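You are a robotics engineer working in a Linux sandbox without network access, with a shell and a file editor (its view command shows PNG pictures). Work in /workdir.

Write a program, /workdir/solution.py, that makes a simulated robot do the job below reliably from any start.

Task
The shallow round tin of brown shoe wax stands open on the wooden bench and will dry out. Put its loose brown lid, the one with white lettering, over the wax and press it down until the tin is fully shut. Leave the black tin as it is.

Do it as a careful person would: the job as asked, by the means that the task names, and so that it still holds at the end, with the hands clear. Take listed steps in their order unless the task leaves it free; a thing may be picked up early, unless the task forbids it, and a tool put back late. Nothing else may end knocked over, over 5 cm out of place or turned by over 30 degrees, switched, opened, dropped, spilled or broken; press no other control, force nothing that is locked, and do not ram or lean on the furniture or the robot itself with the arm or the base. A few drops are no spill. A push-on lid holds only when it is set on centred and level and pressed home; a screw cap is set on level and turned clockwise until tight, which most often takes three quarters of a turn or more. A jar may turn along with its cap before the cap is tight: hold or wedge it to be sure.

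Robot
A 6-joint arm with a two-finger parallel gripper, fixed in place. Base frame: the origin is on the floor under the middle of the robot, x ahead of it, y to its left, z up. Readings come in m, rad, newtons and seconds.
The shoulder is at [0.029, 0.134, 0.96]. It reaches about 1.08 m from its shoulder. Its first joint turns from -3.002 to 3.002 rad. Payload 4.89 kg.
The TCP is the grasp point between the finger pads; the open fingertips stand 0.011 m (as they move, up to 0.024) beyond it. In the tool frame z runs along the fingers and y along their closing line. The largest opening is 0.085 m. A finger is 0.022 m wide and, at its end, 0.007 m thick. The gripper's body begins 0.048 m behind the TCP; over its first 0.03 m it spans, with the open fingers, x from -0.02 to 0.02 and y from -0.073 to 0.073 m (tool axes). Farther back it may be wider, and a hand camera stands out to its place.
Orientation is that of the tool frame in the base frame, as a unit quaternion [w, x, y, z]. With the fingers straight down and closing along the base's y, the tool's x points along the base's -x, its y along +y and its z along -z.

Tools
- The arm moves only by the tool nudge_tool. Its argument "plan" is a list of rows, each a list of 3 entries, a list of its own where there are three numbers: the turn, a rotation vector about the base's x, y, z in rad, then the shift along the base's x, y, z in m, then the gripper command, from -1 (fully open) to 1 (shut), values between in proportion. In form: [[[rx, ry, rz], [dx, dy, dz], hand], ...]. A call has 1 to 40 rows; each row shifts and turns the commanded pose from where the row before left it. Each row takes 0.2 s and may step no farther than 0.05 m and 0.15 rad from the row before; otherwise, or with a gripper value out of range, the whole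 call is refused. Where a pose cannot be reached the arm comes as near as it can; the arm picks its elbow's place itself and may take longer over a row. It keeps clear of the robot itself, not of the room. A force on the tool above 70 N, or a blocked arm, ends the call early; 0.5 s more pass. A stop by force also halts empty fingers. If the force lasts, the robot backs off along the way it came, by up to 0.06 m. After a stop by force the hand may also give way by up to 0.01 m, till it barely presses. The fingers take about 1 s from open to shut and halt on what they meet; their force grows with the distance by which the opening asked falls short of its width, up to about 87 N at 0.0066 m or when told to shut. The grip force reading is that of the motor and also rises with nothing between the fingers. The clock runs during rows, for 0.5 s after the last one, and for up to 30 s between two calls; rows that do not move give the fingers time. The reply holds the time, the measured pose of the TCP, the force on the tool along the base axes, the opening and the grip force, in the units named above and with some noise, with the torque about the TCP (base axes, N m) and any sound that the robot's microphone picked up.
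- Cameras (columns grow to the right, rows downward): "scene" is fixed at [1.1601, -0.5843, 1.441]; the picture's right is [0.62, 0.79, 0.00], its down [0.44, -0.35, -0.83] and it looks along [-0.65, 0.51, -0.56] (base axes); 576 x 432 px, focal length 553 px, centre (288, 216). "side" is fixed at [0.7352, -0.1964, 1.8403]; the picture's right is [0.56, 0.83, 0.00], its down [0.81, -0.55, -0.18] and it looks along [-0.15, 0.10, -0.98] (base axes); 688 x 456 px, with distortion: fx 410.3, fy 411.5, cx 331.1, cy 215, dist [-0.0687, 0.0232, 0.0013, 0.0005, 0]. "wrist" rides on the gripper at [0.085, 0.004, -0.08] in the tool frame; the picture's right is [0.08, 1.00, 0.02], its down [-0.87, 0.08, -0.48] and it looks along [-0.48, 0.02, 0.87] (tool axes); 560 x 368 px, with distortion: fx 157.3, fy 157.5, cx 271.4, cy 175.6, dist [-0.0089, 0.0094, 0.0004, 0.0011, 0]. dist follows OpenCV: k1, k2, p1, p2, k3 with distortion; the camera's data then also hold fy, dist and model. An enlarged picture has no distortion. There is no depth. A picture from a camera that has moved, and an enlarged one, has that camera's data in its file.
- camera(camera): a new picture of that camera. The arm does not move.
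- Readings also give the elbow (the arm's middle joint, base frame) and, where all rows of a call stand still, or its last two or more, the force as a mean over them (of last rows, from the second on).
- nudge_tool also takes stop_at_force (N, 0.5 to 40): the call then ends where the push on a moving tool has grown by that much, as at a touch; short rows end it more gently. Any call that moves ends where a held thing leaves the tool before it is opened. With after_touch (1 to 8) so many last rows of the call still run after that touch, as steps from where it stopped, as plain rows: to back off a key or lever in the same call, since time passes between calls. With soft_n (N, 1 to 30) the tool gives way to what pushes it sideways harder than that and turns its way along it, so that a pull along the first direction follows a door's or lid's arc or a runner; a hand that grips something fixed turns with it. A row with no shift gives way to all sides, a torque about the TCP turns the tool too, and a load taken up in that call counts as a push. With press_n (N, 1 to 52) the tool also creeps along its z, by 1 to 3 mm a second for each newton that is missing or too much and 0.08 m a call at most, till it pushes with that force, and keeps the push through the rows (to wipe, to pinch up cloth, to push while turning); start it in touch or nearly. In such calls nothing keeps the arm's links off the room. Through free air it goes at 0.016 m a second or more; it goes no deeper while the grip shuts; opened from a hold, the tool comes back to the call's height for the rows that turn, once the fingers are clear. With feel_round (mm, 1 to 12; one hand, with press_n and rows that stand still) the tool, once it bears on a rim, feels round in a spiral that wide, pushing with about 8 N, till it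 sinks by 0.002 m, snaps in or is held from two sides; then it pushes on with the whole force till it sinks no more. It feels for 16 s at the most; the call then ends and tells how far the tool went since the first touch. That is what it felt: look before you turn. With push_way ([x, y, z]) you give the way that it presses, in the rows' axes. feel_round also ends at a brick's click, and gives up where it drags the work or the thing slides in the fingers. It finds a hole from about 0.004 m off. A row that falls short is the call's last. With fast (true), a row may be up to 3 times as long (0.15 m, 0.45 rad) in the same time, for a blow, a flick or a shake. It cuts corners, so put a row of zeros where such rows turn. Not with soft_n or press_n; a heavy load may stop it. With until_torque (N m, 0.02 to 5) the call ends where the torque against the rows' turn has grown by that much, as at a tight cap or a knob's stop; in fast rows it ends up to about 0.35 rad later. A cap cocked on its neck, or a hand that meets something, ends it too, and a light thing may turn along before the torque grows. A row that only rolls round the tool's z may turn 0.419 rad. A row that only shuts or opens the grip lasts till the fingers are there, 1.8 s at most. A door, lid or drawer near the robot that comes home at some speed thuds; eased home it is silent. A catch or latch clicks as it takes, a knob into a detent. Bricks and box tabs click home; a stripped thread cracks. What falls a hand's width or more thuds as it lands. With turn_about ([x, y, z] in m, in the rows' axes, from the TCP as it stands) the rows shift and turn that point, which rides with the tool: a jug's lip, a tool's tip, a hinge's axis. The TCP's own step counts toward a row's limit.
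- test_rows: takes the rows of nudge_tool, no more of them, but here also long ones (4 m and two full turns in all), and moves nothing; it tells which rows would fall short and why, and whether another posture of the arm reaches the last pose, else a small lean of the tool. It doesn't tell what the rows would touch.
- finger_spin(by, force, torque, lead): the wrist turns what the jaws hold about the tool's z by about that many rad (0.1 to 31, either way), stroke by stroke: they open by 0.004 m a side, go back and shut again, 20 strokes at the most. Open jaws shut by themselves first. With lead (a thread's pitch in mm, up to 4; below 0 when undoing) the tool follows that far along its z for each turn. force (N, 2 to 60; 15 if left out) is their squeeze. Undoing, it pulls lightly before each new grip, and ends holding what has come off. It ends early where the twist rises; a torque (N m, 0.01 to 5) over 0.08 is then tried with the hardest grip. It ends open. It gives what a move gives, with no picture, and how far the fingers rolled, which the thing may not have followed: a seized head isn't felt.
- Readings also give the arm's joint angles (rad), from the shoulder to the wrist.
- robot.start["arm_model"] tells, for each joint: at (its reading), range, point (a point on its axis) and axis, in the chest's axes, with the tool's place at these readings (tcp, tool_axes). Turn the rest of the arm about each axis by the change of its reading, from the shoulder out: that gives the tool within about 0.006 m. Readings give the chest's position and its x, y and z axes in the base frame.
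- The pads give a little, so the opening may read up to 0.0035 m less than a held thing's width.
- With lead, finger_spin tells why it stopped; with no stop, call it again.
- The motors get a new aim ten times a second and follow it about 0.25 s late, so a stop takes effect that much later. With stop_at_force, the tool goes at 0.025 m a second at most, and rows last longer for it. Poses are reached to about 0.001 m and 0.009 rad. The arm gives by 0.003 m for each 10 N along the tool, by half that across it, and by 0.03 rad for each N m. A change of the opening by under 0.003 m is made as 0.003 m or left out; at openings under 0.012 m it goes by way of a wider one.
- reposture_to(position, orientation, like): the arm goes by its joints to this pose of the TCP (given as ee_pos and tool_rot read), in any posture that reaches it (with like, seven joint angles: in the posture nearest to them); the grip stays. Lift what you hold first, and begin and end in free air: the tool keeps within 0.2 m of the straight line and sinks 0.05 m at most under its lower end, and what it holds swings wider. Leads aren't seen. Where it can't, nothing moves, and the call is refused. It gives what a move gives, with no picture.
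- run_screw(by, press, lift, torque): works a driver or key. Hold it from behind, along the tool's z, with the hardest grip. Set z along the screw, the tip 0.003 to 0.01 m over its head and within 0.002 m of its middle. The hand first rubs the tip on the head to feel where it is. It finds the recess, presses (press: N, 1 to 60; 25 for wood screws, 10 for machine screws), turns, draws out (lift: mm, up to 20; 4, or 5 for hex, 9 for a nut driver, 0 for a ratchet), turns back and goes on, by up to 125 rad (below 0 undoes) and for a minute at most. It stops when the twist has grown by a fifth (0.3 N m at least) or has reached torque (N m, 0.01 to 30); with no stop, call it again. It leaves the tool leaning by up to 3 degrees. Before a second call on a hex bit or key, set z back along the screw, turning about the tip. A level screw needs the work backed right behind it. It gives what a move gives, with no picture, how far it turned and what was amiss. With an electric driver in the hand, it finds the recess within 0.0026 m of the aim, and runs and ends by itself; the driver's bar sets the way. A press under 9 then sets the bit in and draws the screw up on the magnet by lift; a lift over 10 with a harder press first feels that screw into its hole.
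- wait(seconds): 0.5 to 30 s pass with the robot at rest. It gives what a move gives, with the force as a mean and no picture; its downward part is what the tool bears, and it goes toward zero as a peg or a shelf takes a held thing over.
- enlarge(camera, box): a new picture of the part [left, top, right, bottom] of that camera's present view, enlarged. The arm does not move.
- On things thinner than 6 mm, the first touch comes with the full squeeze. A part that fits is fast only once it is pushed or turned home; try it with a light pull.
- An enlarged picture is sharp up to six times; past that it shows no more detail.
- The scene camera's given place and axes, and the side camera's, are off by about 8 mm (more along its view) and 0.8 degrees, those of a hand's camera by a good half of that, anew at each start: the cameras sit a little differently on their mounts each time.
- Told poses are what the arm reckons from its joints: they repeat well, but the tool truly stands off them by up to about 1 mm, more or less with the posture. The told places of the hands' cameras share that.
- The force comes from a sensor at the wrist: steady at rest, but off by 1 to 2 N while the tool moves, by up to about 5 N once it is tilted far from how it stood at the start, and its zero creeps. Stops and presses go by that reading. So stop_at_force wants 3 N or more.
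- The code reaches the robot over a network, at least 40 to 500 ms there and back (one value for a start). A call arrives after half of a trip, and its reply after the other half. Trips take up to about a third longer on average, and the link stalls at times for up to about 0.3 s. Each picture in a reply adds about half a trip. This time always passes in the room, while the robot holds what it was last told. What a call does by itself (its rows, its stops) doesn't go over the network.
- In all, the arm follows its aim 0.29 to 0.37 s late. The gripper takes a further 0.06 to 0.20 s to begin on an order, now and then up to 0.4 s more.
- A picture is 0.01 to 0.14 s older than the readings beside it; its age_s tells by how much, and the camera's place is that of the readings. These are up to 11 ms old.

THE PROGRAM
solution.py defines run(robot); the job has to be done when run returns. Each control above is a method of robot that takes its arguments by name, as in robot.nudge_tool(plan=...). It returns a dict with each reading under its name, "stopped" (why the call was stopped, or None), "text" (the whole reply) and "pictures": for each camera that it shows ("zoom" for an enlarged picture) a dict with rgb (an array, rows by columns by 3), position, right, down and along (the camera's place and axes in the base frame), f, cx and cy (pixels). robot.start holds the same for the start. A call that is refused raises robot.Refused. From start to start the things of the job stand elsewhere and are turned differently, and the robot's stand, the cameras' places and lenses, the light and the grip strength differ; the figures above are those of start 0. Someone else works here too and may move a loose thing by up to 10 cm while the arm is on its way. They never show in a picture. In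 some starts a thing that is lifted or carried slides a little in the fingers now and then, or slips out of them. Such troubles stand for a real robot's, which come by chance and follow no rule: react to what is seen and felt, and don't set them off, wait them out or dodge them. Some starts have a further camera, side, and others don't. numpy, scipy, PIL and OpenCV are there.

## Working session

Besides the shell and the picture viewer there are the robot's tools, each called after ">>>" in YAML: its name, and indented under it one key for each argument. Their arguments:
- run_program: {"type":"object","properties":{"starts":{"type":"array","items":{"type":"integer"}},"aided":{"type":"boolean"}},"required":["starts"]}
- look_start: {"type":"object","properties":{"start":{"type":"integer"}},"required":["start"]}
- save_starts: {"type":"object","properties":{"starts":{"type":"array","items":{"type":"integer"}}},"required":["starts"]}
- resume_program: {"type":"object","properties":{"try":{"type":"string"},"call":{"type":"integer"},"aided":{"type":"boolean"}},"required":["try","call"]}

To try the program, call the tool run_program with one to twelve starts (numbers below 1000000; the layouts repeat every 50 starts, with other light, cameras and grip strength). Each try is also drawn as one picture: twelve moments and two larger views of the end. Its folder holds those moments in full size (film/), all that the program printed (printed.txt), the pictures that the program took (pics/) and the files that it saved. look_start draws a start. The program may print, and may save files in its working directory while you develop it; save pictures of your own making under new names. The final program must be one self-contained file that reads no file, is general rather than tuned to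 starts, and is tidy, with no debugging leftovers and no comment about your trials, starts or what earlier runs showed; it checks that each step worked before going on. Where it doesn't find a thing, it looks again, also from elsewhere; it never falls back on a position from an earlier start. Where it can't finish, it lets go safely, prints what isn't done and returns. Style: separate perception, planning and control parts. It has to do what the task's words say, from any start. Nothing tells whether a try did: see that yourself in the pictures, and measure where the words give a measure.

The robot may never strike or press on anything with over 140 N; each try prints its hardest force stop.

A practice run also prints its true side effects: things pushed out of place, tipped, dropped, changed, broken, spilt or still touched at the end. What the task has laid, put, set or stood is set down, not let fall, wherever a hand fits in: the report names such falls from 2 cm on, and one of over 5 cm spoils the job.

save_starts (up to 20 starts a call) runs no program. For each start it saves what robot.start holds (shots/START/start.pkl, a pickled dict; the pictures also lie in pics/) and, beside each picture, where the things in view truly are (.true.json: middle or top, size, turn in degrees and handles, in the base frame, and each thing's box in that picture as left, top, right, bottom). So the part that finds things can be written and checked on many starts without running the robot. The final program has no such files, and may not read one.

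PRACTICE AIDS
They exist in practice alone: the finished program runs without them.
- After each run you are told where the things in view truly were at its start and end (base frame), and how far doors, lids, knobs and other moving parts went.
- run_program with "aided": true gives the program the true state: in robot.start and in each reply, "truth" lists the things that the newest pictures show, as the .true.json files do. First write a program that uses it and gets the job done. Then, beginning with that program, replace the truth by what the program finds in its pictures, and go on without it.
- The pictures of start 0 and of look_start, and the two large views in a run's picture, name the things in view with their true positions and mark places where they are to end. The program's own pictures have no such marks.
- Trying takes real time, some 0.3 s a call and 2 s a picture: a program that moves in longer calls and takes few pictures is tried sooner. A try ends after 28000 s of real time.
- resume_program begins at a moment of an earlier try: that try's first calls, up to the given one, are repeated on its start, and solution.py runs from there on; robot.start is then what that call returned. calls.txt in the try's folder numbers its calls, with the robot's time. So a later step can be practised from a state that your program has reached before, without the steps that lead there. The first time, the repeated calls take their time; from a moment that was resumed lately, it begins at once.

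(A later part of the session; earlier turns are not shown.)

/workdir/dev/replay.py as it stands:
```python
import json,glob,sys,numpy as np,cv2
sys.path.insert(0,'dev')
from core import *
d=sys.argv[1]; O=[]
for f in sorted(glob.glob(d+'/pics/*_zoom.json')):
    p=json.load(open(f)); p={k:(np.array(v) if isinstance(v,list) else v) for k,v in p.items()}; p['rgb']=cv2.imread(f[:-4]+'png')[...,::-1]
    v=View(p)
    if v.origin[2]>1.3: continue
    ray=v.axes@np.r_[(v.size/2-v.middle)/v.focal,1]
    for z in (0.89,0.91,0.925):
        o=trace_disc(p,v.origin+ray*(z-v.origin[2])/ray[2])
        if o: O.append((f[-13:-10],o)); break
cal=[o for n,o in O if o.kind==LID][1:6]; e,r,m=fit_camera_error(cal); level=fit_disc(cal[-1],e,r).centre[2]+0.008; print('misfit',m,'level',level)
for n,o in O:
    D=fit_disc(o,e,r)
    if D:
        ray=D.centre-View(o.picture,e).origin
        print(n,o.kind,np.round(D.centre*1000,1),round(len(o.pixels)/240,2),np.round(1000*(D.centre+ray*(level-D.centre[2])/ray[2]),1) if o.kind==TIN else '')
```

View /workdir/runs/050_start309/film.png

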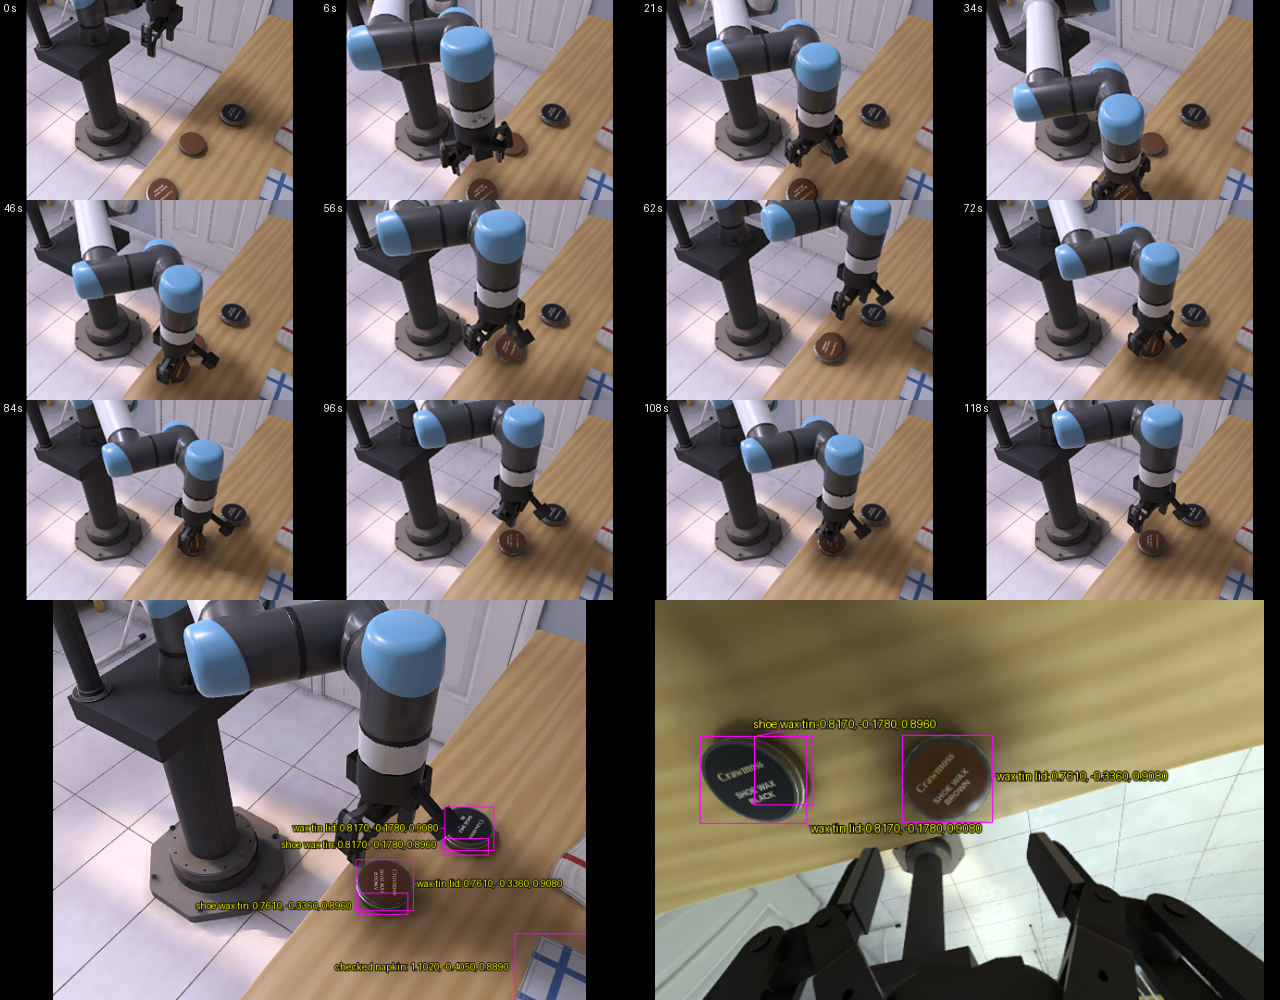

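>>> run_program:
  starts: [310,311,312,313,314,315,316,317,318,319,320,321]

```text
start 310: the program ran to its end; ended at 75 s after 66 calls; force stops 0; side effects: none; picture: runs/051_start310/film.png
truly, at the start (base frame, m): shoe wax tin middle [0.871, -0.252, 0.894], turned 83.0 degrees
truly, at the end (base frame, m): shoe wax tin middle [0.872, -0.252, 0.894], turned 83.0 degrees; wax tin lid middle [0.872, -0.252, 0.906], turned -76.0 degrees; wax tin lid middle [0.899, -0.128, 0.906], turned -86.0 degrees; shoe wax tin middle [0.899, -0.128, 0.894], turned -86.0 degrees; checked napkin middle [1.199, -0.248, 0.886], its own corners [[1.053, -0.136, 0.886], [1.087, -0.394, 0.886], [1.344, -0.36, 0.886], [1.311, -0.102, 0.886]], 100% lying open
The brown tin is shut.

start 311: the program ran to its end; ended at 105 s after 72 calls; force stops 0; side effects: none; picture: runs/051_start311/film.png
truly, at the start (base frame, m): shoe wax tin middle [0.997, -0.097, 0.884], turned -88.0 degrees
truly, at the end (base frame, m): shoe wax tin middle [0.997, -0.096, 0.884], turned -88.0 degrees; wax tin lid middle [0.997, -0.096, 0.896], turned -78.0 degrees; wax tin lid middle [0.92, 0.059, 0.896], turned -93.0 degrees; shoe wax tin middle [0.92, 0.059, 0.884], turned -93.0 degrees; tea towel middle [1.175, -0.036, 0.877], its own corners [[1.061, 0.16, 0.882], [1.044, -0.193, 0.88], [1.272, -0.222, 0.88], [1.29, 0.132, 0.877]], 100% lying open; powder scoop middle [1.053, 0.238, 0.888], turned -51.0 degrees; clothes peg jaw middle [1.327, -0.142, 0.887], turned to -0.0 degrees (shut 0.0, open 19.0); clothes peg jaw middle [1.331, -0.063, 0.887], turned to -0.0 degrees (shut 0.0, open 19.0); clothes peg middle [1.336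, -0.14, 0.887], turned -92.0 degrees; clothes peg middle [1.341, -0.061, 0.887], turned -92.0 degrees; checked napkin middle [1.185, -0.403, 0.876], its own corners [[1.056, -0.273, 0.876], [1.055, -0.533, 0.877], [1.315, -0.534, 0.876], [1.316, -0.274, 0.876]], 100% lying open; clothes peg middle [1.352, -0.141, 0.887], turned 89.0 degrees; clothes peg middle [1.336, 0.018, 0.887], turned 87.0 degrees; clothes peg jaw middle [1.356, -0.064, 0.887], turned to -0.0 degrees (shut 0.0, open 19.0); clothes peg jaw middle [1.361, -0.139, 0.887], turned to -0.0 degrees (shut 0.0, open 19.0); clothes peg jaw middle [1.345, 0.02, 0.887], turned to -0.0 degrees (shut 0.0, open 19.0)
truly, parts that move: clothes peg jaw turns from 0 (shut) to 19 (open) degrees: -0 at the start, -0 to -0 on the way, -0 at the end; clothes peg jaw turns from 0 (shut) to 19 (open) degrees: -0 at the start, -0 to -0 on the way, -0 at the end; clothes peg jaw turns from 0 (shut) to 19 (open) degrees: -0 at the start, -0 to -0 on the way, -0 at the end; clothes peg jaw turns from 0 (shut) to 19 (open) degrees: -0 at the start, -0 to -0 on the way, -0 at the end; clothes peg jaw turns from 0 (shut) to 19 (open) degrees: -0 at the start, -0 to -0 on the way, -0 at the end
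The brown tin is shut.

start 312: the program ran to its end; ended at 75 s after 66 calls; force stops 0; side effects: none; picture: runs/051_start312/film.png
truly, at the start (base frame, m): shoe wax tin middle [0.804, -0.24, 0.888], turned -5.0 degrees
truly, at the end (base frame, m): shoe wax tin middle [0.803, -0.24, 0.888], turned -5.0 degrees; wax tin lid middle [0.803, -0.24, 0.9], turned -54.0 degrees; wax tin lid middle [0.9, -0.045, 0.9], turned -95.0 degrees; shoe wax tin middle [0.9, -0.045, 0.888], turned -95.0 degrees; checked napkin middle [1.16, -0.4, 0.88], its own corners [[1.034, -0.265, 0.88], [1.025, -0.525, 0.88], [1.285, -0.534, 0.88], [1.294, -0.275, 0.88]], 100% lying open; tea towel middle [1.162, -0.032, 0.881], its own corners [[1.054, 0.168, 0.886], [1.025, -0.185, 0.884], [1.252, -0.222, 0.884], [1.282, 0.132, 0.881]], 100% lying open
The brown tin is shut.

start 313: the program ran to its end; ended at 70 s after 65 calls; force stops 0; side effects: none; picture: runs/051_start313/film.png
truly, at the start (base frame, m): shoe wax tin middle [0.926, -0.306, 0.88], turned -66.0 degrees
truly, at the end (base frame, m): shoe wax tin middle [0.926, -0.306, 0.88], turned -66.0 degrees; wax tin lid middle [0.926, -0.306, 0.893], turned -71.0 degrees; wax tin lid middle [0.858, -0.06, 0.893], turned -89.0 degrees; shoe wax tin middle [0.858, -0.06, 0.88], turned -89.0 degrees; checked napkin middle [1.156, -0.354, 0.873], its own corners [[1.016, -0.234, 0.873], [1.037, -0.494, 0.873], [1.296, -0.473, 0.873], [1.276, -0.214, 0.873]], 100% lying open; tea towel middle [1.117, 0.012, 0.873], its own corners [[0.987, 0.198, 0.878], [0.999, -0.155, 0.876], [1.228, -0.166, 0.876], [1.218, 0.188, 0.873]], 100% lying open
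The brown tin is shut.

start 314: the program ran to its end; ended at 88 s after 66 calls; force stops 0; side effects: none; picture: runs/051_start314/film.png
truly, at the start (base frame, m): shoe wax tin middle [0.95, -0.358, 0.892], turned -165.0 degrees; wax tin lid middle [0.895, -0.03, 0.904], turned -93.0 degrees; shoe wax tin middle [0.895, -0.03, 0.892], turned -93.0 degrees
truly, at the end (base frame, m): shoe wax tin middle [0.951, -0.358, 0.892], turned -165.0 degrees; wax tin lid middle [0.951, -0.358, 0.904], turned -76.0 degrees; checked napkin middle [1.167, -0.384, 0.885], its own corners [[1.037, -0.254, 0.885], [1.038, -0.514, 0.885], [1.298, -0.513, 0.885], [1.297, -0.253, 0.885]], 100% lying open; wax tin lid middle [0.895, -0.03, 0.904], turned -93.0 degrees; shoe wax tin middle [0.895, -0.03, 0.892], turned -93.0 degrees; flannel middle [1.108, -0.713, 0.887], its own corners [[1.022, -0.598, 0.887], [0.993, -0.793, 0.887], [1.189, -0.824, 0.888], [1.218, -0.629, 0.887]], 100% lying open; tea towel middle [1.156, -0.016, 0.885], its own corners [[1.04, 0.18, 0.89], [1.025, -0.174, 0.888], [1.253, -0.202, 0.888], [1.27, 0.152, 0.885]], 100% lying open
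The brown tin is shut.

start 315: the program ran to its end; ended at 71 s after 63 calls; force stops 0; side effects: none; picture: runs/051_start315/film.png
truly, at the start (base frame, m): shoe wax tin middle [1.0, -0.187, 0.893], turned 69.0 degrees
truly, at the end (base frame, m): shoe wax tin middle [1.0, -0.186, 0.893], turned 69.0 degrees; wax tin lid middle [1.0, -0.186, 0.905], turned -91.0 degrees; wax tin lid middle [0.957, -0.011, 0.905], turned -84.0 degrees; shoe wax tin middle [0.957, -0.011, 0.893], turned -84.0 degrees; checked napkin middle [1.231, -0.251, 0.885], its own corners [[1.081, -0.144, 0.885], [1.124, -0.401, 0.885], [1.38, -0.358, 0.885], [1.338, -0.102, 0.885]], 100% lying open; tea towel middle [1.16, 0.109, 0.886], its own corners [[1.014, 0.284, 0.891], [1.057, -0.067, 0.889], [1.286, -0.058, 0.889], [1.245, 0.294, 0.886]], 100% lying open; clothes peg jaw middle [1.327, 0.03, 0.896], turned to -0.0 degrees (shut 0.0, open 19.0); clothes peg middle [1.336, 0.034, 0.896], turned -83.0 degrees
truly, parts that move: clothes peg jaw turns from 0 (shut) to 19 (open) degrees: -0 at the start, -0 to -0 on the way, -0 at the end; clothes peg jaw turns from 0 (shut) to 19 (open) degrees: -0 at the start, -0 to -0 on the way, -0 at the end; clothes peg jaw turns from 0 (shut) to 19 (open) degrees: -0 at the start, -0 to -0 on the way, -0 at the end; clothes peg jaw turns from 0 (shut) to 19 (open) degrees: -0 at the start, -0 to -0 on the way, -0 at the end; clothes peg jaw turns from 0 (shut) to 19 (open) degrees: -0 at the start, -0 to -0 on the way, -0 at the end
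The brown tin is shut.

start 316: the program ran to its end; ended at 90 s after 63 calls; force stops 0; side effects: none; picture: runs/051_start316/film.png
truly, at the start (base frame, m): shoe wax tin middle [0.809, -0.153, 0.89], turned 124.0 degrees; wax tin lid middle [0.777, -0.407, 0.886], turned -80.0 degrees
truly, at the end (base frame, m): shoe wax tin middle [0.809, -0.152, 0.89], turned 124.0 degrees; wax tin lid middle [0.809, -0.152, 0.903], turned -61.0 degrees; wax tin lid middle [0.822, -0.047, 0.903], turned -88.0 degrees; shoe wax tin middle [0.822, -0.047, 0.89], turned -88.0 degrees; checked napkin middle [1.118, -0.276, 0.883], its own corners [[0.978, -0.157, 0.883], [0.998, -0.416, 0.883], [1.258, -0.396, 0.883], [1.237, -0.136, 0.883]], 100% lying open; tea towel middle [1.078, 0.089, 0.884], its own corners [[0.948, 0.276, 0.888], [0.96, -0.078, 0.886], [1.189, -0.089, 0.886], [1.179, 0.266, 0.883]], 100% lying open
The brown tin is shut.

start 317: the program ran to its end; ended at 121 s after 100 calls; force stops 0; side effects: none; picture: runs/051_start317/film.png
truly, at the start (base frame, m): shoe wax tin middle [0.864, -0.281, 0.878], turned -97.0 degrees; wax tin lid middle [0.844, -0.1, 0.891], turned -95.0 degrees; shoe wax tin middle [0.844, -0.1, 0.878], turned -95.0 degrees; wax tin lid middle [0.75, -0.424, 0.874], turned -109.0 degrees
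truly, at the end (base frame, m): shoe wax tin middle [0.865, -0.28, 0.878], turned -97.0 degrees; wax tin lid middle [0.865, -0.28, 0.891], turned -89.0 degrees; wax tin lid middle [0.844, -0.1, 0.891], turned -95.0 degrees; shoe wax tin middle [0.844, -0.1, 0.878], turned -95.0 degrees; checked napkin middle [1.101, -0.463, 0.871], its own corners [[0.977, -0.328, 0.871], [0.965, -0.588, 0.871], [1.225, -0.599, 0.871], [1.236, -0.339, 0.871]], 100% lying open; tea towel middle [1.106, -0.096, 0.871], its own corners [[0.999, 0.105, 0.876], [0.968, -0.247, 0.874], [1.195, -0.286, 0.874], [1.227, 0.067, 0.871]], 100% lying open; clothes peg middle [1.263, -0.206, 0.882], turned -95.0 degrees; clothes peg middle [1.278, -0.208, 0.882], turned 86.0 degrees
truly, parts that move: clothes peg jaw turns from 0 (shut) to 19 (open) degrees: -0 at the start, -0 to -0 on the way, -0 at the end; clothes peg jaw turns from 0 (shut) to 19 (open) degrees: -0 at the start, -0 to -0 on the way, -0 at the end
The brown tin is shut.

start 318: the program ran to its end; ended at 85 s after 69 calls; force stops 0; side effects: none; picture: runs/051_start318/film.png
truly, at the start (base frame, m): shoe wax tin middle [0.92, -0.106, 0.889], turned -64.0 degrees
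truly, at the end (base frame, m): shoe wax tin middle [0.92, -0.105, 0.889], turned -65.0 degrees; wax tin lid middle [0.92, -0.105, 0.901], turned -73.0 degrees; wax tin lid middle [0.896, 0.053, 0.901], turned -91.0 degrees; shoe wax tin middle [0.896, 0.053, 0.889], turned -91.0 degrees; tea towel middle [1.155, 0.02, 0.882], its own corners [[1.033, 0.211, 0.886], [1.031, -0.143, 0.884], [1.259, -0.162, 0.884], [1.263, 0.192, 0.881]], 100% lying open; checked napkin middle [1.18, -0.347, 0.881], its own corners [[1.045, -0.222, 0.881], [1.056, -0.482, 0.881], [1.315, -0.472, 0.881], [1.305, -0.212, 0.881]], 100% lying open
The brown tin is shut.

start 319: the program ran to its end; ended at 89 s after 65 calls; force stops 0; side effects: none; picture: runs/051_start319/film.png
truly, at the start (base frame, m): shoe wax tin middle [0.759, -0.214, 0.887], turned -56.0 degrees; wax tin lid middle [0.774, -0.431, 0.883], turned -104.0 degrees
truly, at the end (base frame, m): shoe wax tin middle [0.759, -0.215, 0.887], turned -56.0 degrees; wax tin lid middle [0.759, -0.215, 0.899], turned -82.0 degrees; wax tin lid middle [0.835, -0.105, 0.899], turned -90.0 degrees; shoe wax tin middle [0.835, -0.105, 0.887], turned -90.0 degrees; checked napkin middle [1.125, -0.326, 0.879], its own corners [[0.988, -0.202, 0.879], [1.002, -0.462, 0.88], [1.262, -0.449, 0.879], [1.248, -0.189, 0.879]], 100% lying open; tea towel middle [1.095, 0.041, 0.88], its own corners [[0.97, 0.231, 0.885], [0.972, -0.123, 0.883], [1.202, -0.14, 0.883], [1.2, 0.215, 0.88]], 100% lying open
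The brown tin is shut.

start 320: the program ran to its end; ended at 102 s after 69 calls; force stops 0; side effects: none; picture: runs/051_start320/film.png
truly, at the start (base frame, m): shoe wax tin middle [0.941, -0.275, 0.882], turned 33.0 degrees
truly, at the end (base frame, m): shoe wax tin middle [0.941, -0.275, 0.882], turned 33.0 degrees; wax tin lid middle [0.941, -0.275, 0.894], turned -88.0 degrees; checked napkin middle [1.15, -0.21, 0.874], its own corners [[1.003, -0.099, 0.874], [1.039, -0.357, 0.874], [1.297, -0.32, 0.874], [1.26, -0.063, 0.874]], 100% lying open; flannel middle [1.137, -0.545, 0.877], its own corners [[1.035, -0.443, 0.877], [1.033, -0.64, 0.877], [1.232, -0.643, 0.878], [1.233, -0.446, 0.876]], 100% lying open; wax tin lid middle [0.833, 0.079, 0.894], turned -85.0 degrees; shoe wax tin middle [0.833, 0.079, 0.882], turned -85.0 degrees; dosing cup middle [1.29, -0.456, 0.905], turned -102.0 degrees
The brown tin is shut.

start 321: the program ran to its end; ended at 104 s after 67 calls; force stops 0; side effects: none; picture: runs/051_start321/film.png
truly, at the start (base frame, m): shoe wax tin middle [0.888, -0.14, 0.89], turned 135.0 degrees
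truly, at the end (base frame, m): shoe wax tin middle [0.888, -0.14, 0.89], turned 134.0 degrees; wax tin lid middle [0.888, -0.14, 0.902], turned -96.0 degrees; wax tin lid middle [0.841, 0.068, 0.902], turned -92.0 degrees; shoe wax tin middle [0.841, 0.068, 0.89], turned -92.0 degrees; tea towel middle [1.1, 0.028, 0.883], its own corners [[0.981, 0.222, 0.888], [0.971, -0.131, 0.886], [1.2, -0.156, 0.886], [1.211, 0.198, 0.883]], 100% lying open; checked napkin middle [1.117, -0.339, 0.883], its own corners [[0.985, -0.211, 0.883], [0.989, -0.471, 0.883], [1.249, -0.467, 0.883], [1.245, -0.207, 0.883]], 100% lying open
truly, parts that move: clothes peg jaw turns from 0 (shut) to 19 (open) degrees: -0 at the start, -0 to -0 on the way, -0 at the end
The brown tin is shut.
```

```bash
cd /workdir && python3 dev/replay.py runs/051_start317 2>&1 | tail -32
```

```text
misfit 0.19267145280435752 level 0.8859490837861174
008 lid [ 750.7 -424.5  877.3] 1.0 
009 tin [ 864.7 -281.5  885.3] 1.0 [ 864.3 -281.8  885.9]
011 lid [ 750.3 -424.3  877.1] 1.0 
014 lid [ 750.5 -424.5  876.9] 1.0 
016 lid [ 750.3 -424.4  877.2] 1.0 
019 lid [ 750.2 -424.4  876.7] 0.95 
021 lid [ 750.3 -424.1  877.9] 1.0 
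025 lid [ 750.2 -424.4  877. ] 0.92 
028 tin [ 865.1 -280.7  884.2] 0.99 [ 864.5 -282.6  885.9]
029 lid [ 750.3 -424.4  876.9] 0.9 
031 lid [ 750.6 -424.1  877. ] 1.0 
039 lid [ 750.  -423.7  905.8] 1.0 
041 tin [ 864.8 -280.6  883.9] 1.0 [ 865.1 -282.2  885.9]
042 lid [ 800.2 -363.4  905.3] 1.0 
045 lid [ 864.8 -280.8  906.1] 0.99 
051 lid [ 865.2 -280.5  896. ] 1.0 
060 tin [ 864.9 -280.4  883.7] 1.0 [ 865.8 -280.5  885.9]
064 lid [ 749.8 -424.8  876.3] 0.97 
065 tin [ 864.6 -280.5  883.3] 1.0 [ 865.5 -280.6  885.9]
068 lid [ 750.9 -423.7  876.9] 0.93 
071 tin [ 865.6 -279.9  884.2] 0.98 [ 865.1 -281.8  885.9]
072 lid [ 751.  -423.8  876.9] 0.94 
074 lid [ 751.3 -423.8  877.1] 1.0 
082 lid [ 750.9 -423.4  906.5] 1.0 
084 tin [ 865.2 -280.   884.1] 1.0 [ 865.5 -281.6  885.9]
085 lid [ 801.2 -363.2  905.1] 1.0 
088 lid [ 864.9 -279.9  906. ] 1.0 
096 lid [ 866.2 -280.3  894.7] 1.0 
101 lid [ 866.  -280.2  894.2] 1.0 
119 lid [ 865.9 -280.5  892.9] 1.0 
```

View /workdir/runs/051_start317/film.png

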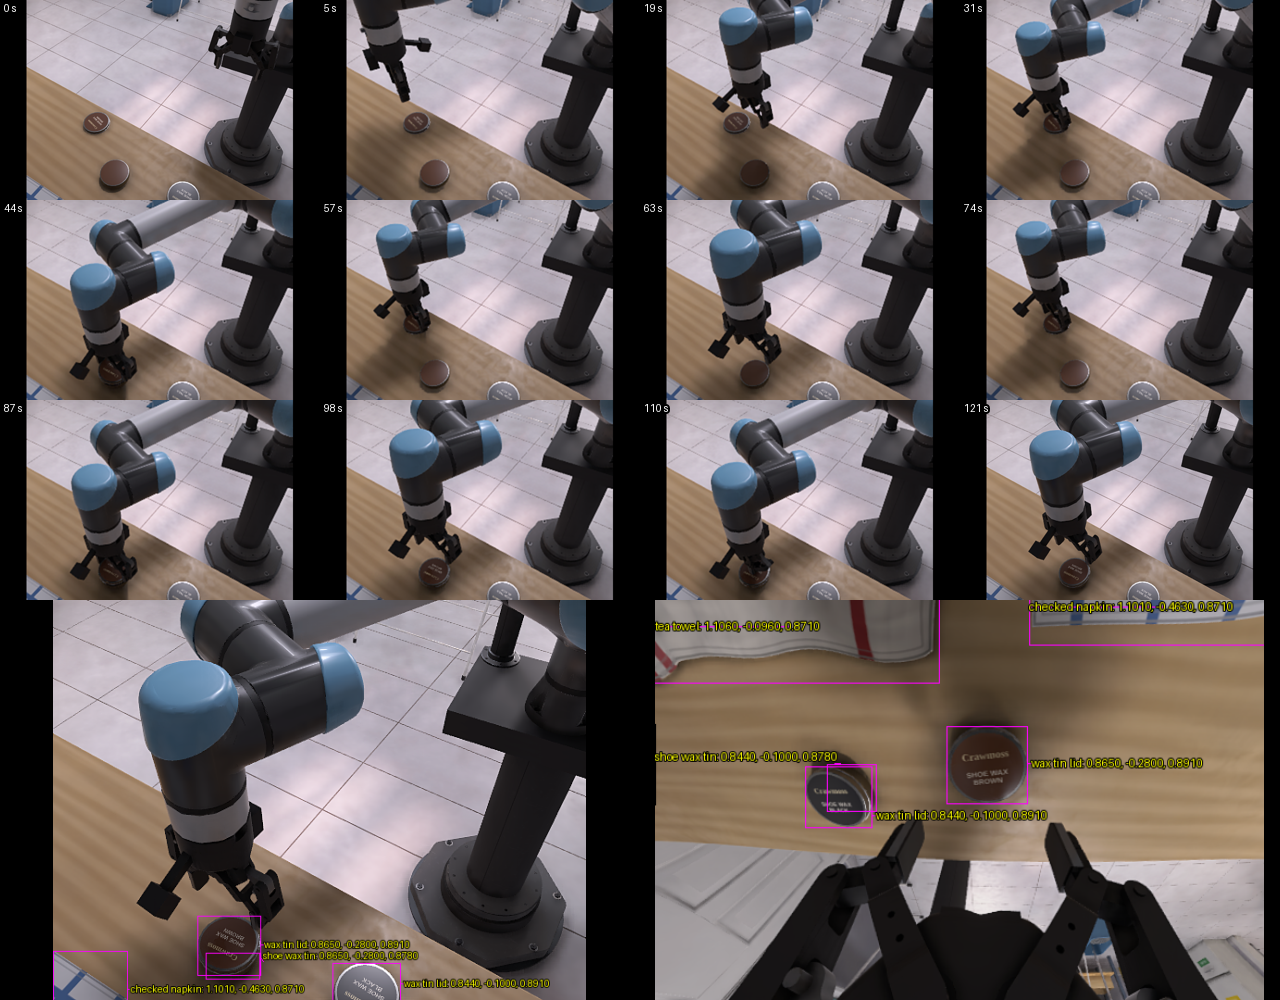

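>>> run_program:
  starts: [322,323,324,325,326,327,328,329,330,331,332,333]

```text
start 322: the program ran to its end; ended at 269 s after 220 calls; force stops 0; side effects: none; picture: runs/052_start322/film.png
truly, at the start (base frame, m): shoe wax tin middle [0.751, 0.439, 0.888], turned 44.0 degrees; wax tin lid middle [0.654, 0.336, 0.884], turned -45.0 degrees; wax tin lid middle [0.446, 0.614, 0.9], turned -46.0 degrees; shoe wax tin middle [0.446, 0.614, 0.888], turned -46.0 degrees
truly, at the end (base frame, m): shoe wax tin middle [0.751, 0.44, 0.888], turned 44.0 degrees; wax tin lid middle [0.751, 0.44, 0.9], turned -41.0 degrees; flannel middle [0.918, 0.485, 0.883], its own corners [[0.775, 0.5, 0.883], [0.898, 0.346, 0.883], [1.054, 0.469, 0.884], [0.93, 0.623, 0.883]], 100% lying open; checked napkin middle [0.716, 0.752, 0.88], its own corners [[0.532, 0.745, 0.88], [0.724, 0.569, 0.881], [0.9, 0.76, 0.88], [0.709, 0.936, 0.88]], 100% lying open; dosing cup middle [1.008, 0.664, 0.911], turned -82.0 degrees; sponge middle [1.081, 0.55, 0.896]; scrubbing brush middle [1.052, 0.237, 0.9], turned -58.0 degrees; wax tin lid middle [0.446, 0.614, 0.9], turned -46.0 degrees; soap cube middle [1.142, 0.292, 0.913], turned 35.0 degrees
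The brown tin is shut.

start 323: the program ran to its end; ended at 101 s after 64 calls; force stops 0; side effects: none; picture: runs/052_start323/film.png
truly, at the start (base frame, m): shoe wax tin middle [0.902, -0.55, 0.888], turned -154.0 degrees; wax tin lid middle [0.823, -0.236, 0.9], turned -91.0 degrees; shoe wax tin middle [0.823, -0.236, 0.888], turned -91.0 degrees
truly, at the end (base frame, m): shoe wax tin middle [0.902, -0.55, 0.888], turned -154.0 degrees; wax tin lid middle [0.902, -0.55, 0.9], turned -76.0 degrees; flannel middle [1.062, -0.73, 0.883], its own corners [[0.972, -0.618, 0.883], [0.95, -0.813, 0.883], [1.147, -0.837, 0.884], [1.169, -0.642, 0.883]], 100% lying open; checked napkin middle [1.11, -0.398, 0.88], its own corners [[0.976, -0.273, 0.88], [0.985, -0.533, 0.88], [1.245, -0.523, 0.88], [1.235, -0.264, 0.88]], 100% lying open; wax tin lid middle [0.823, -0.236, 0.9], turned -91.0 degrees; shoe wax tin middle [0.823, -0.236, 0.888], turned -91.0 degrees; dosing cup middle [1.255, -0.667, 0.911], turned -46.0 degrees
The brown tin is shut.

start 324: the program ran to its end; ended at 116 s after 71 calls; force stops 0; side effects: none; picture: runs/052_start324/film.png
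truly, at the start (base frame, m): shoe wax tin middle [0.86, -0.244, 0.894], turned 66.0 degrees; wax tin lid middle [0.836, -0.036, 0.906], turned -91.0 degrees; shoe wax tin middle [0.836, -0.036, 0.894], turned -91.0 degrees
truly, at the end (base frame, m): shoe wax tin middle [0.861, -0.243, 0.894], turned 66.0 degrees; wax tin lid middle [0.861, -0.243, 0.906], turned -90.0 degrees; wax tin lid middle [0.836, -0.036, 0.906], turned -91.0 degrees; shoe wax tin middle [0.836, -0.036, 0.894], turned -91.0 degrees; checked napkin middle [1.123, -0.372, 0.886], its own corners [[0.988, -0.247, 0.886], [0.999, -0.507, 0.886], [1.259, -0.496, 0.886], [1.247, -0.236, 0.886]], 100% lying open; tea towel middle [1.096, -0.005, 0.887], its own corners [[0.973, 0.186, 0.891], [0.972, -0.168, 0.889], [1.201, -0.187, 0.889], [1.203, 0.168, 0.886]], 100% lying open; clothes peg jaw middle [1.253, -0.104, 0.896], turned to -0.0 degrees (shut 0.0, open 19.0); clothes peg middle [1.262, -0.101, 0.897], turned -90.0 degrees
truly, parts that move: clothes peg jaw turns from 0 (shut) to 19 (open) degrees: -0 at the start, -0 to -0 on the way, -0 at the end; clothes peg jaw turns from 0 (shut) to 19 (open) degrees: -0 at the start, -0 to -0 on the way, -0 at the end; clothes peg jaw turns from 0 (shut) to 19 (open) degrees: -0 at the start, -0 to -0 on the way, -0 at the end; clothes peg jaw turns from 0 (shut) to 19 (open) degrees: -0 at the start, -0 to -0 on the way, -0 at the end
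The brown tin is shut.

start 325: the program ran to its end; ended at 112 s after 76 calls; force stops 0; side effects: none; picture: runs/052_start325/film.png
truly, at the start (base frame, m): shoe wax tin middle [0.966, -0.376, 0.889], turned -174.0 degrees
truly, at the end (base frame, m): shoe wax tin middle [0.966, -0.376, 0.889], turned -174.0 degrees; wax tin lid middle [0.966, -0.376, 0.901], turned -74.0 degrees; checked napkin middle [1.164, -0.362, 0.881], its own corners [[1.034, -0.231, 0.881], [1.033, -0.491, 0.881], [1.293, -0.492, 0.881], [1.294, -0.232, 0.881]], 100% lying open; wax tin lid middle [0.86, -0.074, 0.901], turned -93.0 degrees; shoe wax tin middle [0.86, -0.074, 0.889], turned -93.0 degrees; flannel middle [1.103, -0.691, 0.884], its own corners [[1.017, -0.576, 0.884], [0.987, -0.77, 0.884], [1.183, -0.802, 0.885], [1.213, -0.607, 0.884]], 100% lying open; tea towel middle [1.155, 0.006, 0.882], its own corners [[1.04, 0.202, 0.887], [1.023, -0.151, 0.885], [1.251, -0.181, 0.885], [1.27, 0.173, 0.882]], 100% lying open
truly, parts that move: clothes peg jaw turns from 0 (shut) to 19 (open) degrees: -0 at the start, -0 to -0 on the way, -0 at the end
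The brown tin is shut.

start 326: the program ran to its end; ended at 80 s after 67 calls; force stops 0; side effects: none; picture: runs/052_start326/film.png
truly, at the start (base frame, m): shoe wax tin middle [0.771, -0.027, 0.894], turned -94.0 degrees
truly, at the end (base frame, m): shoe wax tin middle [0.771, -0.027, 0.894], turned -94.0 degrees; wax tin lid middle [0.771, -0.027, 0.906], turned -60.0 degrees; wax tin lid middle [0.847, 0.076, 0.906], turned -92.0 degrees; shoe wax tin middle [0.847, 0.076, 0.894], turned -92.0 degrees; tea towel middle [1.104, -0.031, 0.887], its own corners [[0.985, 0.163, 0.892], [0.976, -0.19, 0.89], [1.204, -0.215, 0.889], [1.215, 0.14, 0.887]], 100% lying open
The brown tin is shut.

start 327: the program ran to its end; ended at 88 s after 66 calls; force stops 0; side effects: none; picture: runs/052_start327/film.png
truly, at the start (base frame, m): shoe wax tin middle [0.787, -0.041, 0.886], turned -108.0 degrees
truly, at the end (base frame, m): shoe wax tin middle [0.787, -0.041, 0.886], turned -108.0 degrees; wax tin lid middle [0.787, -0.041, 0.898], turned -58.0 degrees; wax tin lid middle [0.855, 0.128, 0.898], turned -84.0 degrees; shoe wax tin middle [0.855, 0.128, 0.886], turned -84.0 degrees; tea towel middle [1.113, 0.162, 0.879], its own corners [[0.969, 0.338, 0.884], [1.007, -0.013, 0.882], [1.237, -0.007, 0.882], [1.2, 0.346, 0.879]], 100% lying open
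The brown tin is shut.

start 328: the program ran to its end; ended at 89 s after 64 calls; force stops 0; side effects: none; picture: runs/052_start328/film.png
truly, at the start (base frame, m): shoe wax tin middle [0.85, -0.561, 0.879], turned -38.0 degrees
truly, at the end (base frame, m): shoe wax tin middle [0.851, -0.56, 0.879], turned -38.0 degrees; wax tin lid middle [0.851, -0.56, 0.891], turned -88.0 degrees; wax tin lid middle [0.8, -0.27, 0.891], turned -95.0 degrees; shoe wax tin middle [0.8, -0.27, 0.879], turned -95.0 degrees; checked napkin middle [1.076, -0.438, 0.871], its own corners [[0.951, -0.304, 0.871], [0.941, -0.563, 0.871], [1.201, -0.573, 0.871], [1.211, -0.313, 0.871]], 100% lying open; flannel middle [1.004, -0.765, 0.874], its own corners [[0.922, -0.647, 0.874], [0.885, -0.841, 0.874], [1.08, -0.879, 0.875], [1.117, -0.685, 0.874]], 100% lying open; dosing cup middle [1.165, -0.687, 0.902], turned -147.0 degrees
The brown tin is shut.

start 329: the program ran to its end; ended at 88 s after 62 calls; force stops 0; side effects: none; picture: runs/052_start329/film.png
truly, at the start (base frame, m): shoe wax tin middle [0.912, -0.467, 0.89], turned 54.0 degrees
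truly, at the end (base frame, m): shoe wax tin middle [0.913, -0.468, 0.89], turned 54.0 degrees; wax tin lid middle [0.913, -0.468, 0.902], turned -80.0 degrees; wax tin lid middle [0.891, -0.206, 0.902], turned -96.0 degrees; shoe wax tin middle [0.891, -0.206, 0.89], turned -96.0 degrees; checked napkin middle [1.159, -0.421, 0.882], its own corners [[1.037, -0.285, 0.882], [1.023, -0.544, 0.883], [1.282, -0.558, 0.882], [1.296, -0.299, 0.882]], 100% lying open; flannel middle [1.082, -0.747, 0.885], its own corners [[1.002, -0.628, 0.885], [0.962, -0.82, 0.885], [1.156, -0.862, 0.886], [1.196, -0.669, 0.885]], 100% lying open
The brown tin is shut.

start 330: the program ran to its end; ended at 72 s after 62 calls; force stops 0; side effects: none; picture: runs/052_start330/film.png
truly, at the start (base frame, m): shoe wax tin middle [0.854, -0.006, 0.888], turned 59.0 degrees
truly, at the end (base frame, m): shoe wax tin middle [0.853, -0.007, 0.888], turned 59.0 degrees; wax tin lid middle [0.853, -0.007, 0.901], turned -90.0 degrees; wax tin lid middle [0.833, 0.215, 0.901], turned -83.0 degrees; shoe wax tin middle [0.833, 0.215, 0.888], turned -83.0 degrees; tea towel middle [1.101, 0.155, 0.882], its own corners [[0.955, 0.329, 0.886], [0.999, -0.022, 0.884], [1.228, -0.012, 0.884], [1.186, 0.34, 0.881]], 100% lying open; checked napkin middle [1.174, -0.205, 0.881], its own corners [[1.024, -0.099, 0.881], [1.068, -0.355, 0.881], [1.324, -0.311, 0.881], [1.28, -0.055, 0.881]], 100% lying open; clothes peg jaw middle [1.269, 0.077, 0.891], turned to -0.0 degrees (shut 0.0, open 19.0)
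truly, parts that move: clothes peg jaw turns from 0 (shut) to 19 (open) degrees: -0 at the start, -0 to -0 on the way, -0 at the end
The brown tin is shut.

start 331: the program ran to its end; ended at 80 s after 68 calls; force stops 0; side effects: none; picture: runs/052_start331/film.png
truly, at the start (base frame, m): shoe wax tin middle [0.941, -0.114, 0.884], turned -94.0 degrees
truly, at the end (base frame, m): shoe wax tin middle [0.94, -0.113, 0.884], turned -94.0 degrees; wax tin lid middle [0.94, -0.113, 0.896], turned -81.0 degrees; wax tin lid middle [0.892, 0.106, 0.896], turned -86.0 degrees; shoe wax tin middle [0.892, 0.106, 0.884], turned -86.0 degrees; checked napkin middle [1.205, -0.245, 0.876], its own corners [[1.061, -0.131, 0.876], [1.091, -0.389, 0.876], [1.35, -0.358, 0.876], [1.319, -0.1, 0.876]], 100% lying open; tea towel middle [1.151, 0.119, 0.877], its own corners [[1.014, 0.3, 0.882], [1.04, -0.053, 0.88], [1.27, -0.054, 0.88], [1.245, 0.299, 0.877]], 100% lying open; clothes peg middle [1.324, 0.035, 0.887], turned -85.0 degrees
truly, parts that move: clothes peg jaw turns from 0 (shut) to 19 (open) degrees: -0 at the start, -0 to -0 on the way, -0 at the end; clothes peg jaw turns from 0 (shut) to 19 (open) degrees: -0 at the start, -0 to -0 on the way, -0 at the end; clothes peg jaw turns from 0 (shut) to 19 (open) degrees: -0 at the start, -0 to -0 on the way, -0 at the end
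The brown tin is shut.

start 332: the program ran to its end; ended at 110 s after 66 calls; force stops 0; side effects: none; picture: runs/052_start332/film.png
truly, at the start (base frame, m): shoe wax tin middle [0.786, -0.144, 0.894], turned -37.0 degrees
truly, at the end (base frame, m): shoe wax tin middle [0.785, -0.144, 0.894], turned -37.0 degrees; wax tin lid middle [0.785, -0.144, 0.907], turned -49.0 degrees; wax tin lid middle [0.857, 0.013, 0.907], turned -87.0 degrees; shoe wax tin middle [0.857, 0.013, 0.894], turned -87.0 degrees; tea towel middle [1.116, 0.06, 0.888], its own corners [[0.981, 0.243, 0.892], [1.001, -0.11, 0.89], [1.231, -0.116, 0.89], [1.213, 0.238, 0.887]], 100% lying open; checked napkin middle [1.163, -0.305, 0.887], its own corners [[1.021, -0.189, 0.887], [1.047, -0.447, 0.887], [1.305, -0.421, 0.887], [1.279, -0.163, 0.887]], 100% lying open
The brown tin is shut.

start 333: the program ran to its end; ended at 75 s after 68 calls; force stops 0; side effects: none; picture: runs/052_start333/film.png
truly, at the start (base frame, m): shoe wax tin middle [1.037, -0.32, 0.885], turned 108.0 degrees
truly, at the end (base frame, m): shoe wax tin middle [1.037, -0.32, 0.885], turned 108.0 degrees; wax tin lid middle [1.037, -0.32, 0.897], turned -71.0 degrees; wax tin lid middle [0.92, -0.129, 0.897], turned -86.0 degrees; shoe wax tin middle [0.92, -0.129, 0.885], turned -86.0 degrees; checked napkin middle [1.221, -0.279, 0.877], its own corners [[1.076, -0.165, 0.877], [1.107, -0.423, 0.877], [1.365, -0.393, 0.877], [1.335, -0.135, 0.877]], 100% lying open; flannel middle [1.199, -0.614, 0.88], its own corners [[1.1, -0.509, 0.88], [1.094, -0.706, 0.88], [1.292, -0.714, 0.881], [1.299, -0.517, 0.88]], 100% lying open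; tea towel middle [1.167, 0.085, 0.878], its own corners [[1.03, 0.266, 0.883], [1.056, -0.087, 0.881], [1.285, -0.089, 0.881], [1.261, 0.265, 0.878]], 100% lying open
The brown tin is shut.
```

>>> run_program:
  starts: [334,335]

```text
start 334: the program ran to its end; ended at 96 s after 69 calls; force stops 0; side effects: none; picture: runs/053_start334/film.png
truly, at the start (base frame, m): shoe wax tin middle [0.919, -0.147, 0.882], turned 158.0 degrees
truly, at the end (base frame, m): shoe wax tin middle [0.92, -0.147, 0.882], turned 158.0 degrees; wax tin lid middle [0.92, -0.147, 0.894], turned -65.0 degrees; wax tin lid middle [0.91, -0.018, 0.894], turned -92.0 degrees; shoe wax tin middle [0.91, -0.018, 0.882], turned -92.0 degrees; tea towel middle [1.17, -0.015, 0.875], its own corners [[1.05, 0.178, 0.88], [1.043, -0.176, 0.878], [1.272, -0.199, 0.878], [1.28, 0.155, 0.875]], 100% lying open; checked napkin middle [1.19, -0.383, 0.874], its own corners [[1.057, -0.256, 0.874], [1.063, -0.516, 0.874], [1.323, -0.509, 0.874], [1.317, -0.249, 0.874]], 100% lying open
The brown tin is shut.

start 335: the program ran to its end; ended at 90 s after 67 calls; force stops 0; side effects: none; picture: runs/053_start335/film.png
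truly, at the start (base frame, m): shoe wax tin middle [0.82, -0.291, 0.882], turned -2.0 degrees
truly, at the end (base frame, m): shoe wax tin middle [0.819, -0.291, 0.882], turned -2.0 degrees; wax tin lid middle [0.819, -0.291, 0.894], turned -40.0 degrees; wax tin lid middle [0.958, -0.058, 0.894], turned -92.0 degrees; shoe wax tin middle [0.958, -0.058, 0.882], turned -92.0 degrees; checked napkin middle [1.169, -0.336, 0.874], its own corners [[1.037, -0.208, 0.874], [1.04, -0.468, 0.874], [1.3, -0.465, 0.874], [1.297, -0.205, 0.874]], 100% lying open
The brown tin is shut.
```

```bash
cd /workdir && python3 dev/replay.py runs/052_start322 2>&1 | tail -90; cat dev/replay.py; sed -n 33,48p runs/051_start317/calls.txt
```

```text
misfit 0.1923621385809333 level 0.8962873233297495
008 lid [653.3 335.7 888.6] 1.0 
009 tin [751.2 439.2 894. ] 1.0 [749.5 437.7 896.3]
011 lid [653.6 335.7 888.3] 1.0 
014 lid [654.  335.9 887.8] 1.0 
016 lid [653.8 335.8 887.9] 1.0 
019 lid [653.9 335.5 887.1] 1.0 
021 lid [653.6 336.  888.3] 1.0 
025 lid [653.4 335.6 887.6] 0.85 
027 lid [653.4 335.5 887.5] 0.85 
030 tin [750.8 438.4 894.9] 1.0 [751.1 438.9 896.3]
032 lid [653.5 335.6 887.6] 0.85 
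034 lid [653.3 335.5 887.3] 0.92 
042 lid [654.4 335.7 917.2] 0.85 
046 lid [679.  362.5 916.2] 0.88 
049 lid [679.  362.5 916.1] 0.87 
052 lid [682.2 363.  916.5] 0.89 
055 lid [682.2 363.  916.4] 0.84 
058 lid [683.4 363.2 916.2] 0.84 
061 lid [683.5 363.3 916.1] 0.87 
064 lid [682.7 364.2 916.4] 0.85 
067 lid [682.7 364.2 916.4] 0.85 
070 lid [682.7 363.2 917. ] 0.87 
073 lid [682.7 363.2 916.9] 0.84 
082 lid [654.8 335.8 886.5] 0.68 
085 lid [655.2 335.8 886.9] 1.0 
087 lid [655.1 335.9 887. ] 1.0 
089 lid [654.4 335.5 887.3] 0.91 
097 lid [654.3 335.5 917.8] 0.87 
100 lid [551.7 322.9 917.9] 0.92 
104 lid [551.7 323.  918. ] 0.9 
107 lid [682.5 362.4 917.5] 0.85 
110 lid [682.8 362.8 918.2] 0.85 
113 lid [682.2 363.4 918. ] 0.88 
116 lid [682.2 363.4 917.9] 0.88 
119 lid [682.2 363.6 918. ] 0.86 
122 lid [682.2 363.7 917.9] 0.88 
125 lid [682.7 362.5 917.9] 0.9 
128 lid [682.7 362.5 917.8] 0.84 
136 lid [655.8 336.6 887. ] 1.0 
138 lid [655.8 336.6 887.3] 1.0 
140 tin [751.2 438.7 896. ] 0.57 [751.1 438.7 896.3]
142 lid [655.6 336.2 887.2] 1.0 
149 lid [655.4 334.9 917.8] 0.86 
152 lid [679.5 360.3 918. ] 0.86 
158 lid [679.5 360.2 917.9] 0.83 
161 lid [674.8 362.8 918.4] 0.88 
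167 lid [674.8 362.7 918.3] 0.88 
170 lid [677.7 356.7 917.7] 0.88 
176 lid [677.7 356.7 917.6] 0.89 
178 tin [751.2 438.3 895.7] 0.58 [750.9 438.3 896.3]
179 lid [677.7 359.6 917.9] 0.89 
183 lid [677.8 362.8 917.7] 0.89 
189 lid [677.8 362.7 917.5] 0.85 
197 lid [656.  336.6 887.7] 1.0 
199 lid [656.1 336.6 887.8] 1.0 
200 tin [751.8 439.  895. ] 1.0 [750.9 438.8 896.3]
203 lid [656.  336.1 887.2] 1.0 
209 lid [656.3 335.3 917. ] 0.93 
212 tin [751.9 438.6 894.7] 1.0 [750.2 438.4 896.3]
213 lid [682.6 359.9 915.9] 0.93 
215 lid [751.9 439.  917.5] 0.97 
223 lid [751.8 439.3 905.1] 0.95 
227 lid [751.4 439.6 905.3] 1.0 
244 lid [751.8 440.1 904.1] 1.0 
import json,glob,sys,numpy as np,cv2
sys.path.insert(0,'dev')
from core import *
d=sys.argv[1]; O=[]
for f in sorted(glob.glob(d+'/pics/*_zoom.json')):
    p=json.load(open(f)); p={k:(np.array(v) if isinstance(v,list) else v) for k,v in p.items()}; p['rgb']=cv2.imread(f[:-4]+'png')[...,::-1]
    v=View(p)
    if v.origin[2]>1.3: continue
    ray=v.axes@np.r_[(v.size/2-v.middle)/v.focal,1]
    for z in (0.89,0.91,0.925):
        o=trace_disc(p,v.origin+ray*(z-v.origin[2])/ray[2])
        if o: O.append((f[-13:-10],o)); break
cal=[o for n,o in O if o.kind==LID][1:6]; e,r,m=fit_camera_error(cal); level=fit_disc(cal[-1],e,r).centre[2]+0.008; print('misfit',m,'level',level)
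for n,o in O:
    D=fit_disc(o,e,r)
    if D:
        ray=D.centre-View(o.picture,e).origin
        print(n,o.kind,np.round(D.centre*1000,1),round(len(o.pixels)/240,2),np.round(1000*(D.centre+ray*(level-D.centre[2])/ray[2]),1) if o.kind==TIN else '')
33 38.5 s enlarge
34 40.4 s nudge_tool
35 40.6 s enlarge
36 41.1 s enlarge
37 43.9 s nudge_tool
38 44.2 s enlarge
39 45.9 s nudge_tool
40 46.9 s nudge_tool
41 48.0 s nudge_tool
42 49.3 s nudge_tool
43 49.5 s enlarge
44 51.2 s nudge_tool
45 53.7 s nudge_tool
46 56.8 s nudge_tool
47 58.2 s nudge_tool
48 59.6 s nudge_tool
```

View /workdir/runs/052_start322/film.png

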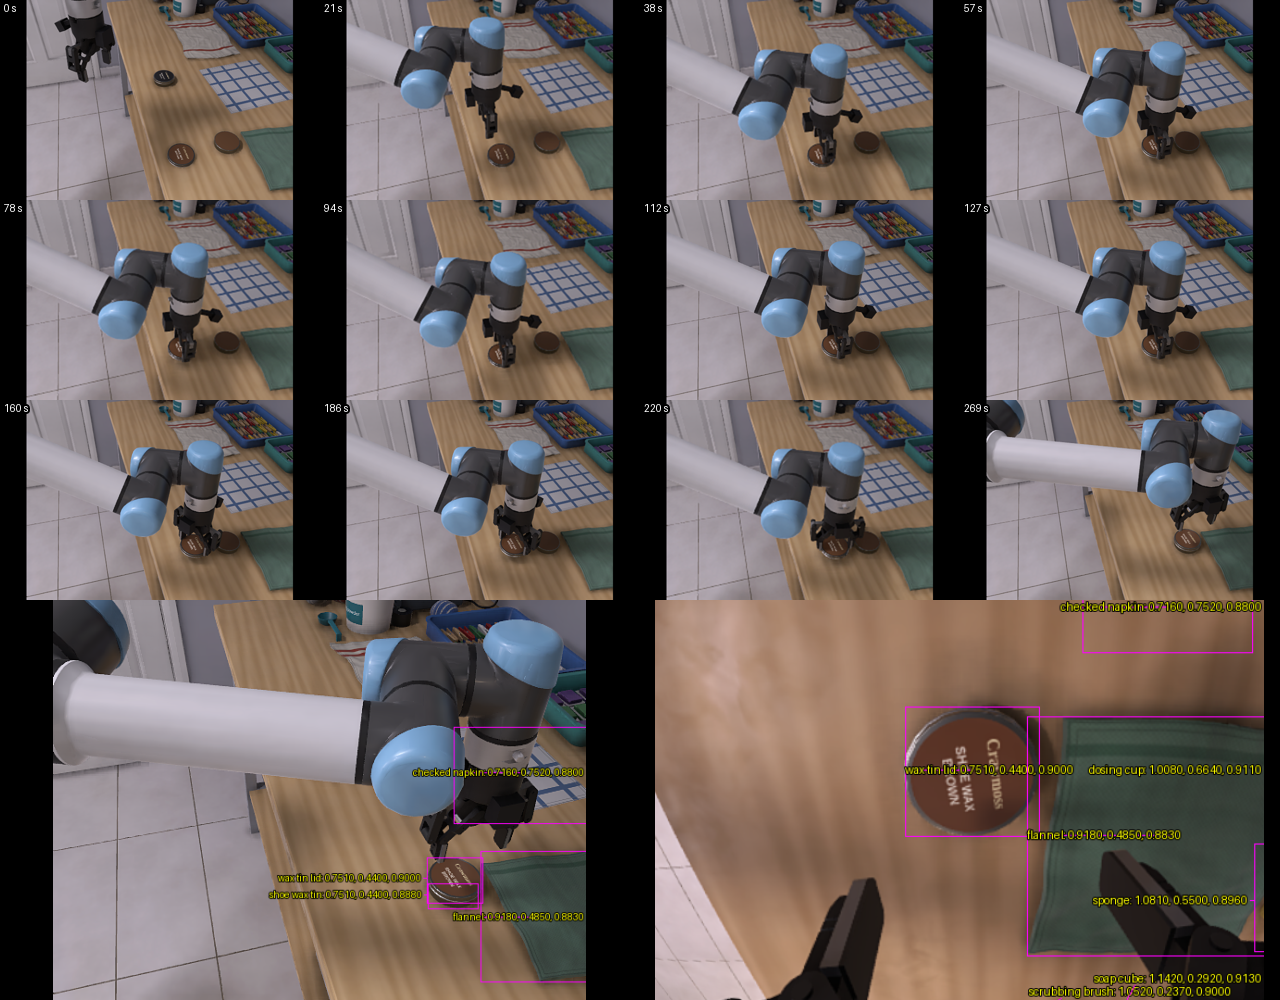

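```bash
cd /workdir && ls runs/052_start322/pics | grep zoom.png | tr '\n' ' ' | sed 's/_zoom.png//g'; python3 - <<'E'
import cv2,numpy as np,os
ims=[]
for n in (28,30,44,45,51,57,140,151,178,200,212,160):
    f='runs/052_start322/pics/%03d_zoom.png'%n
    if os.path.exists(f):
        im=cv2.resize(cv2.imread(f),(420,300)); cv2.putText(im,str(n),(5,20),0,0.7,(0,255,255),2); ims.append(im)
while len(ims)%4: ims.append(ims[0]*0)
cv2.imwrite('dev/m322.png',np.vstack([np.hstack(ims[i:i+4]) for i in range(0,len(ims),4)]))
E
```

```text
002 003 004 008 009 011 014 016 019 021 025 027 030 032 034 042 046 048 049 052 054 055 058 060 061 064 066 067 070 072 073 082 085 087 089 097 100 103 104 107 109 110 113 115 116 119 121 122 125 127 128 136 138 140 142 149 152 154 156 157 158 161 163 165 166 167 170 172 174 175 176 178 179 183 185 187 188 189 197 199 200 203 209 212 213 215 223 227 244 
```

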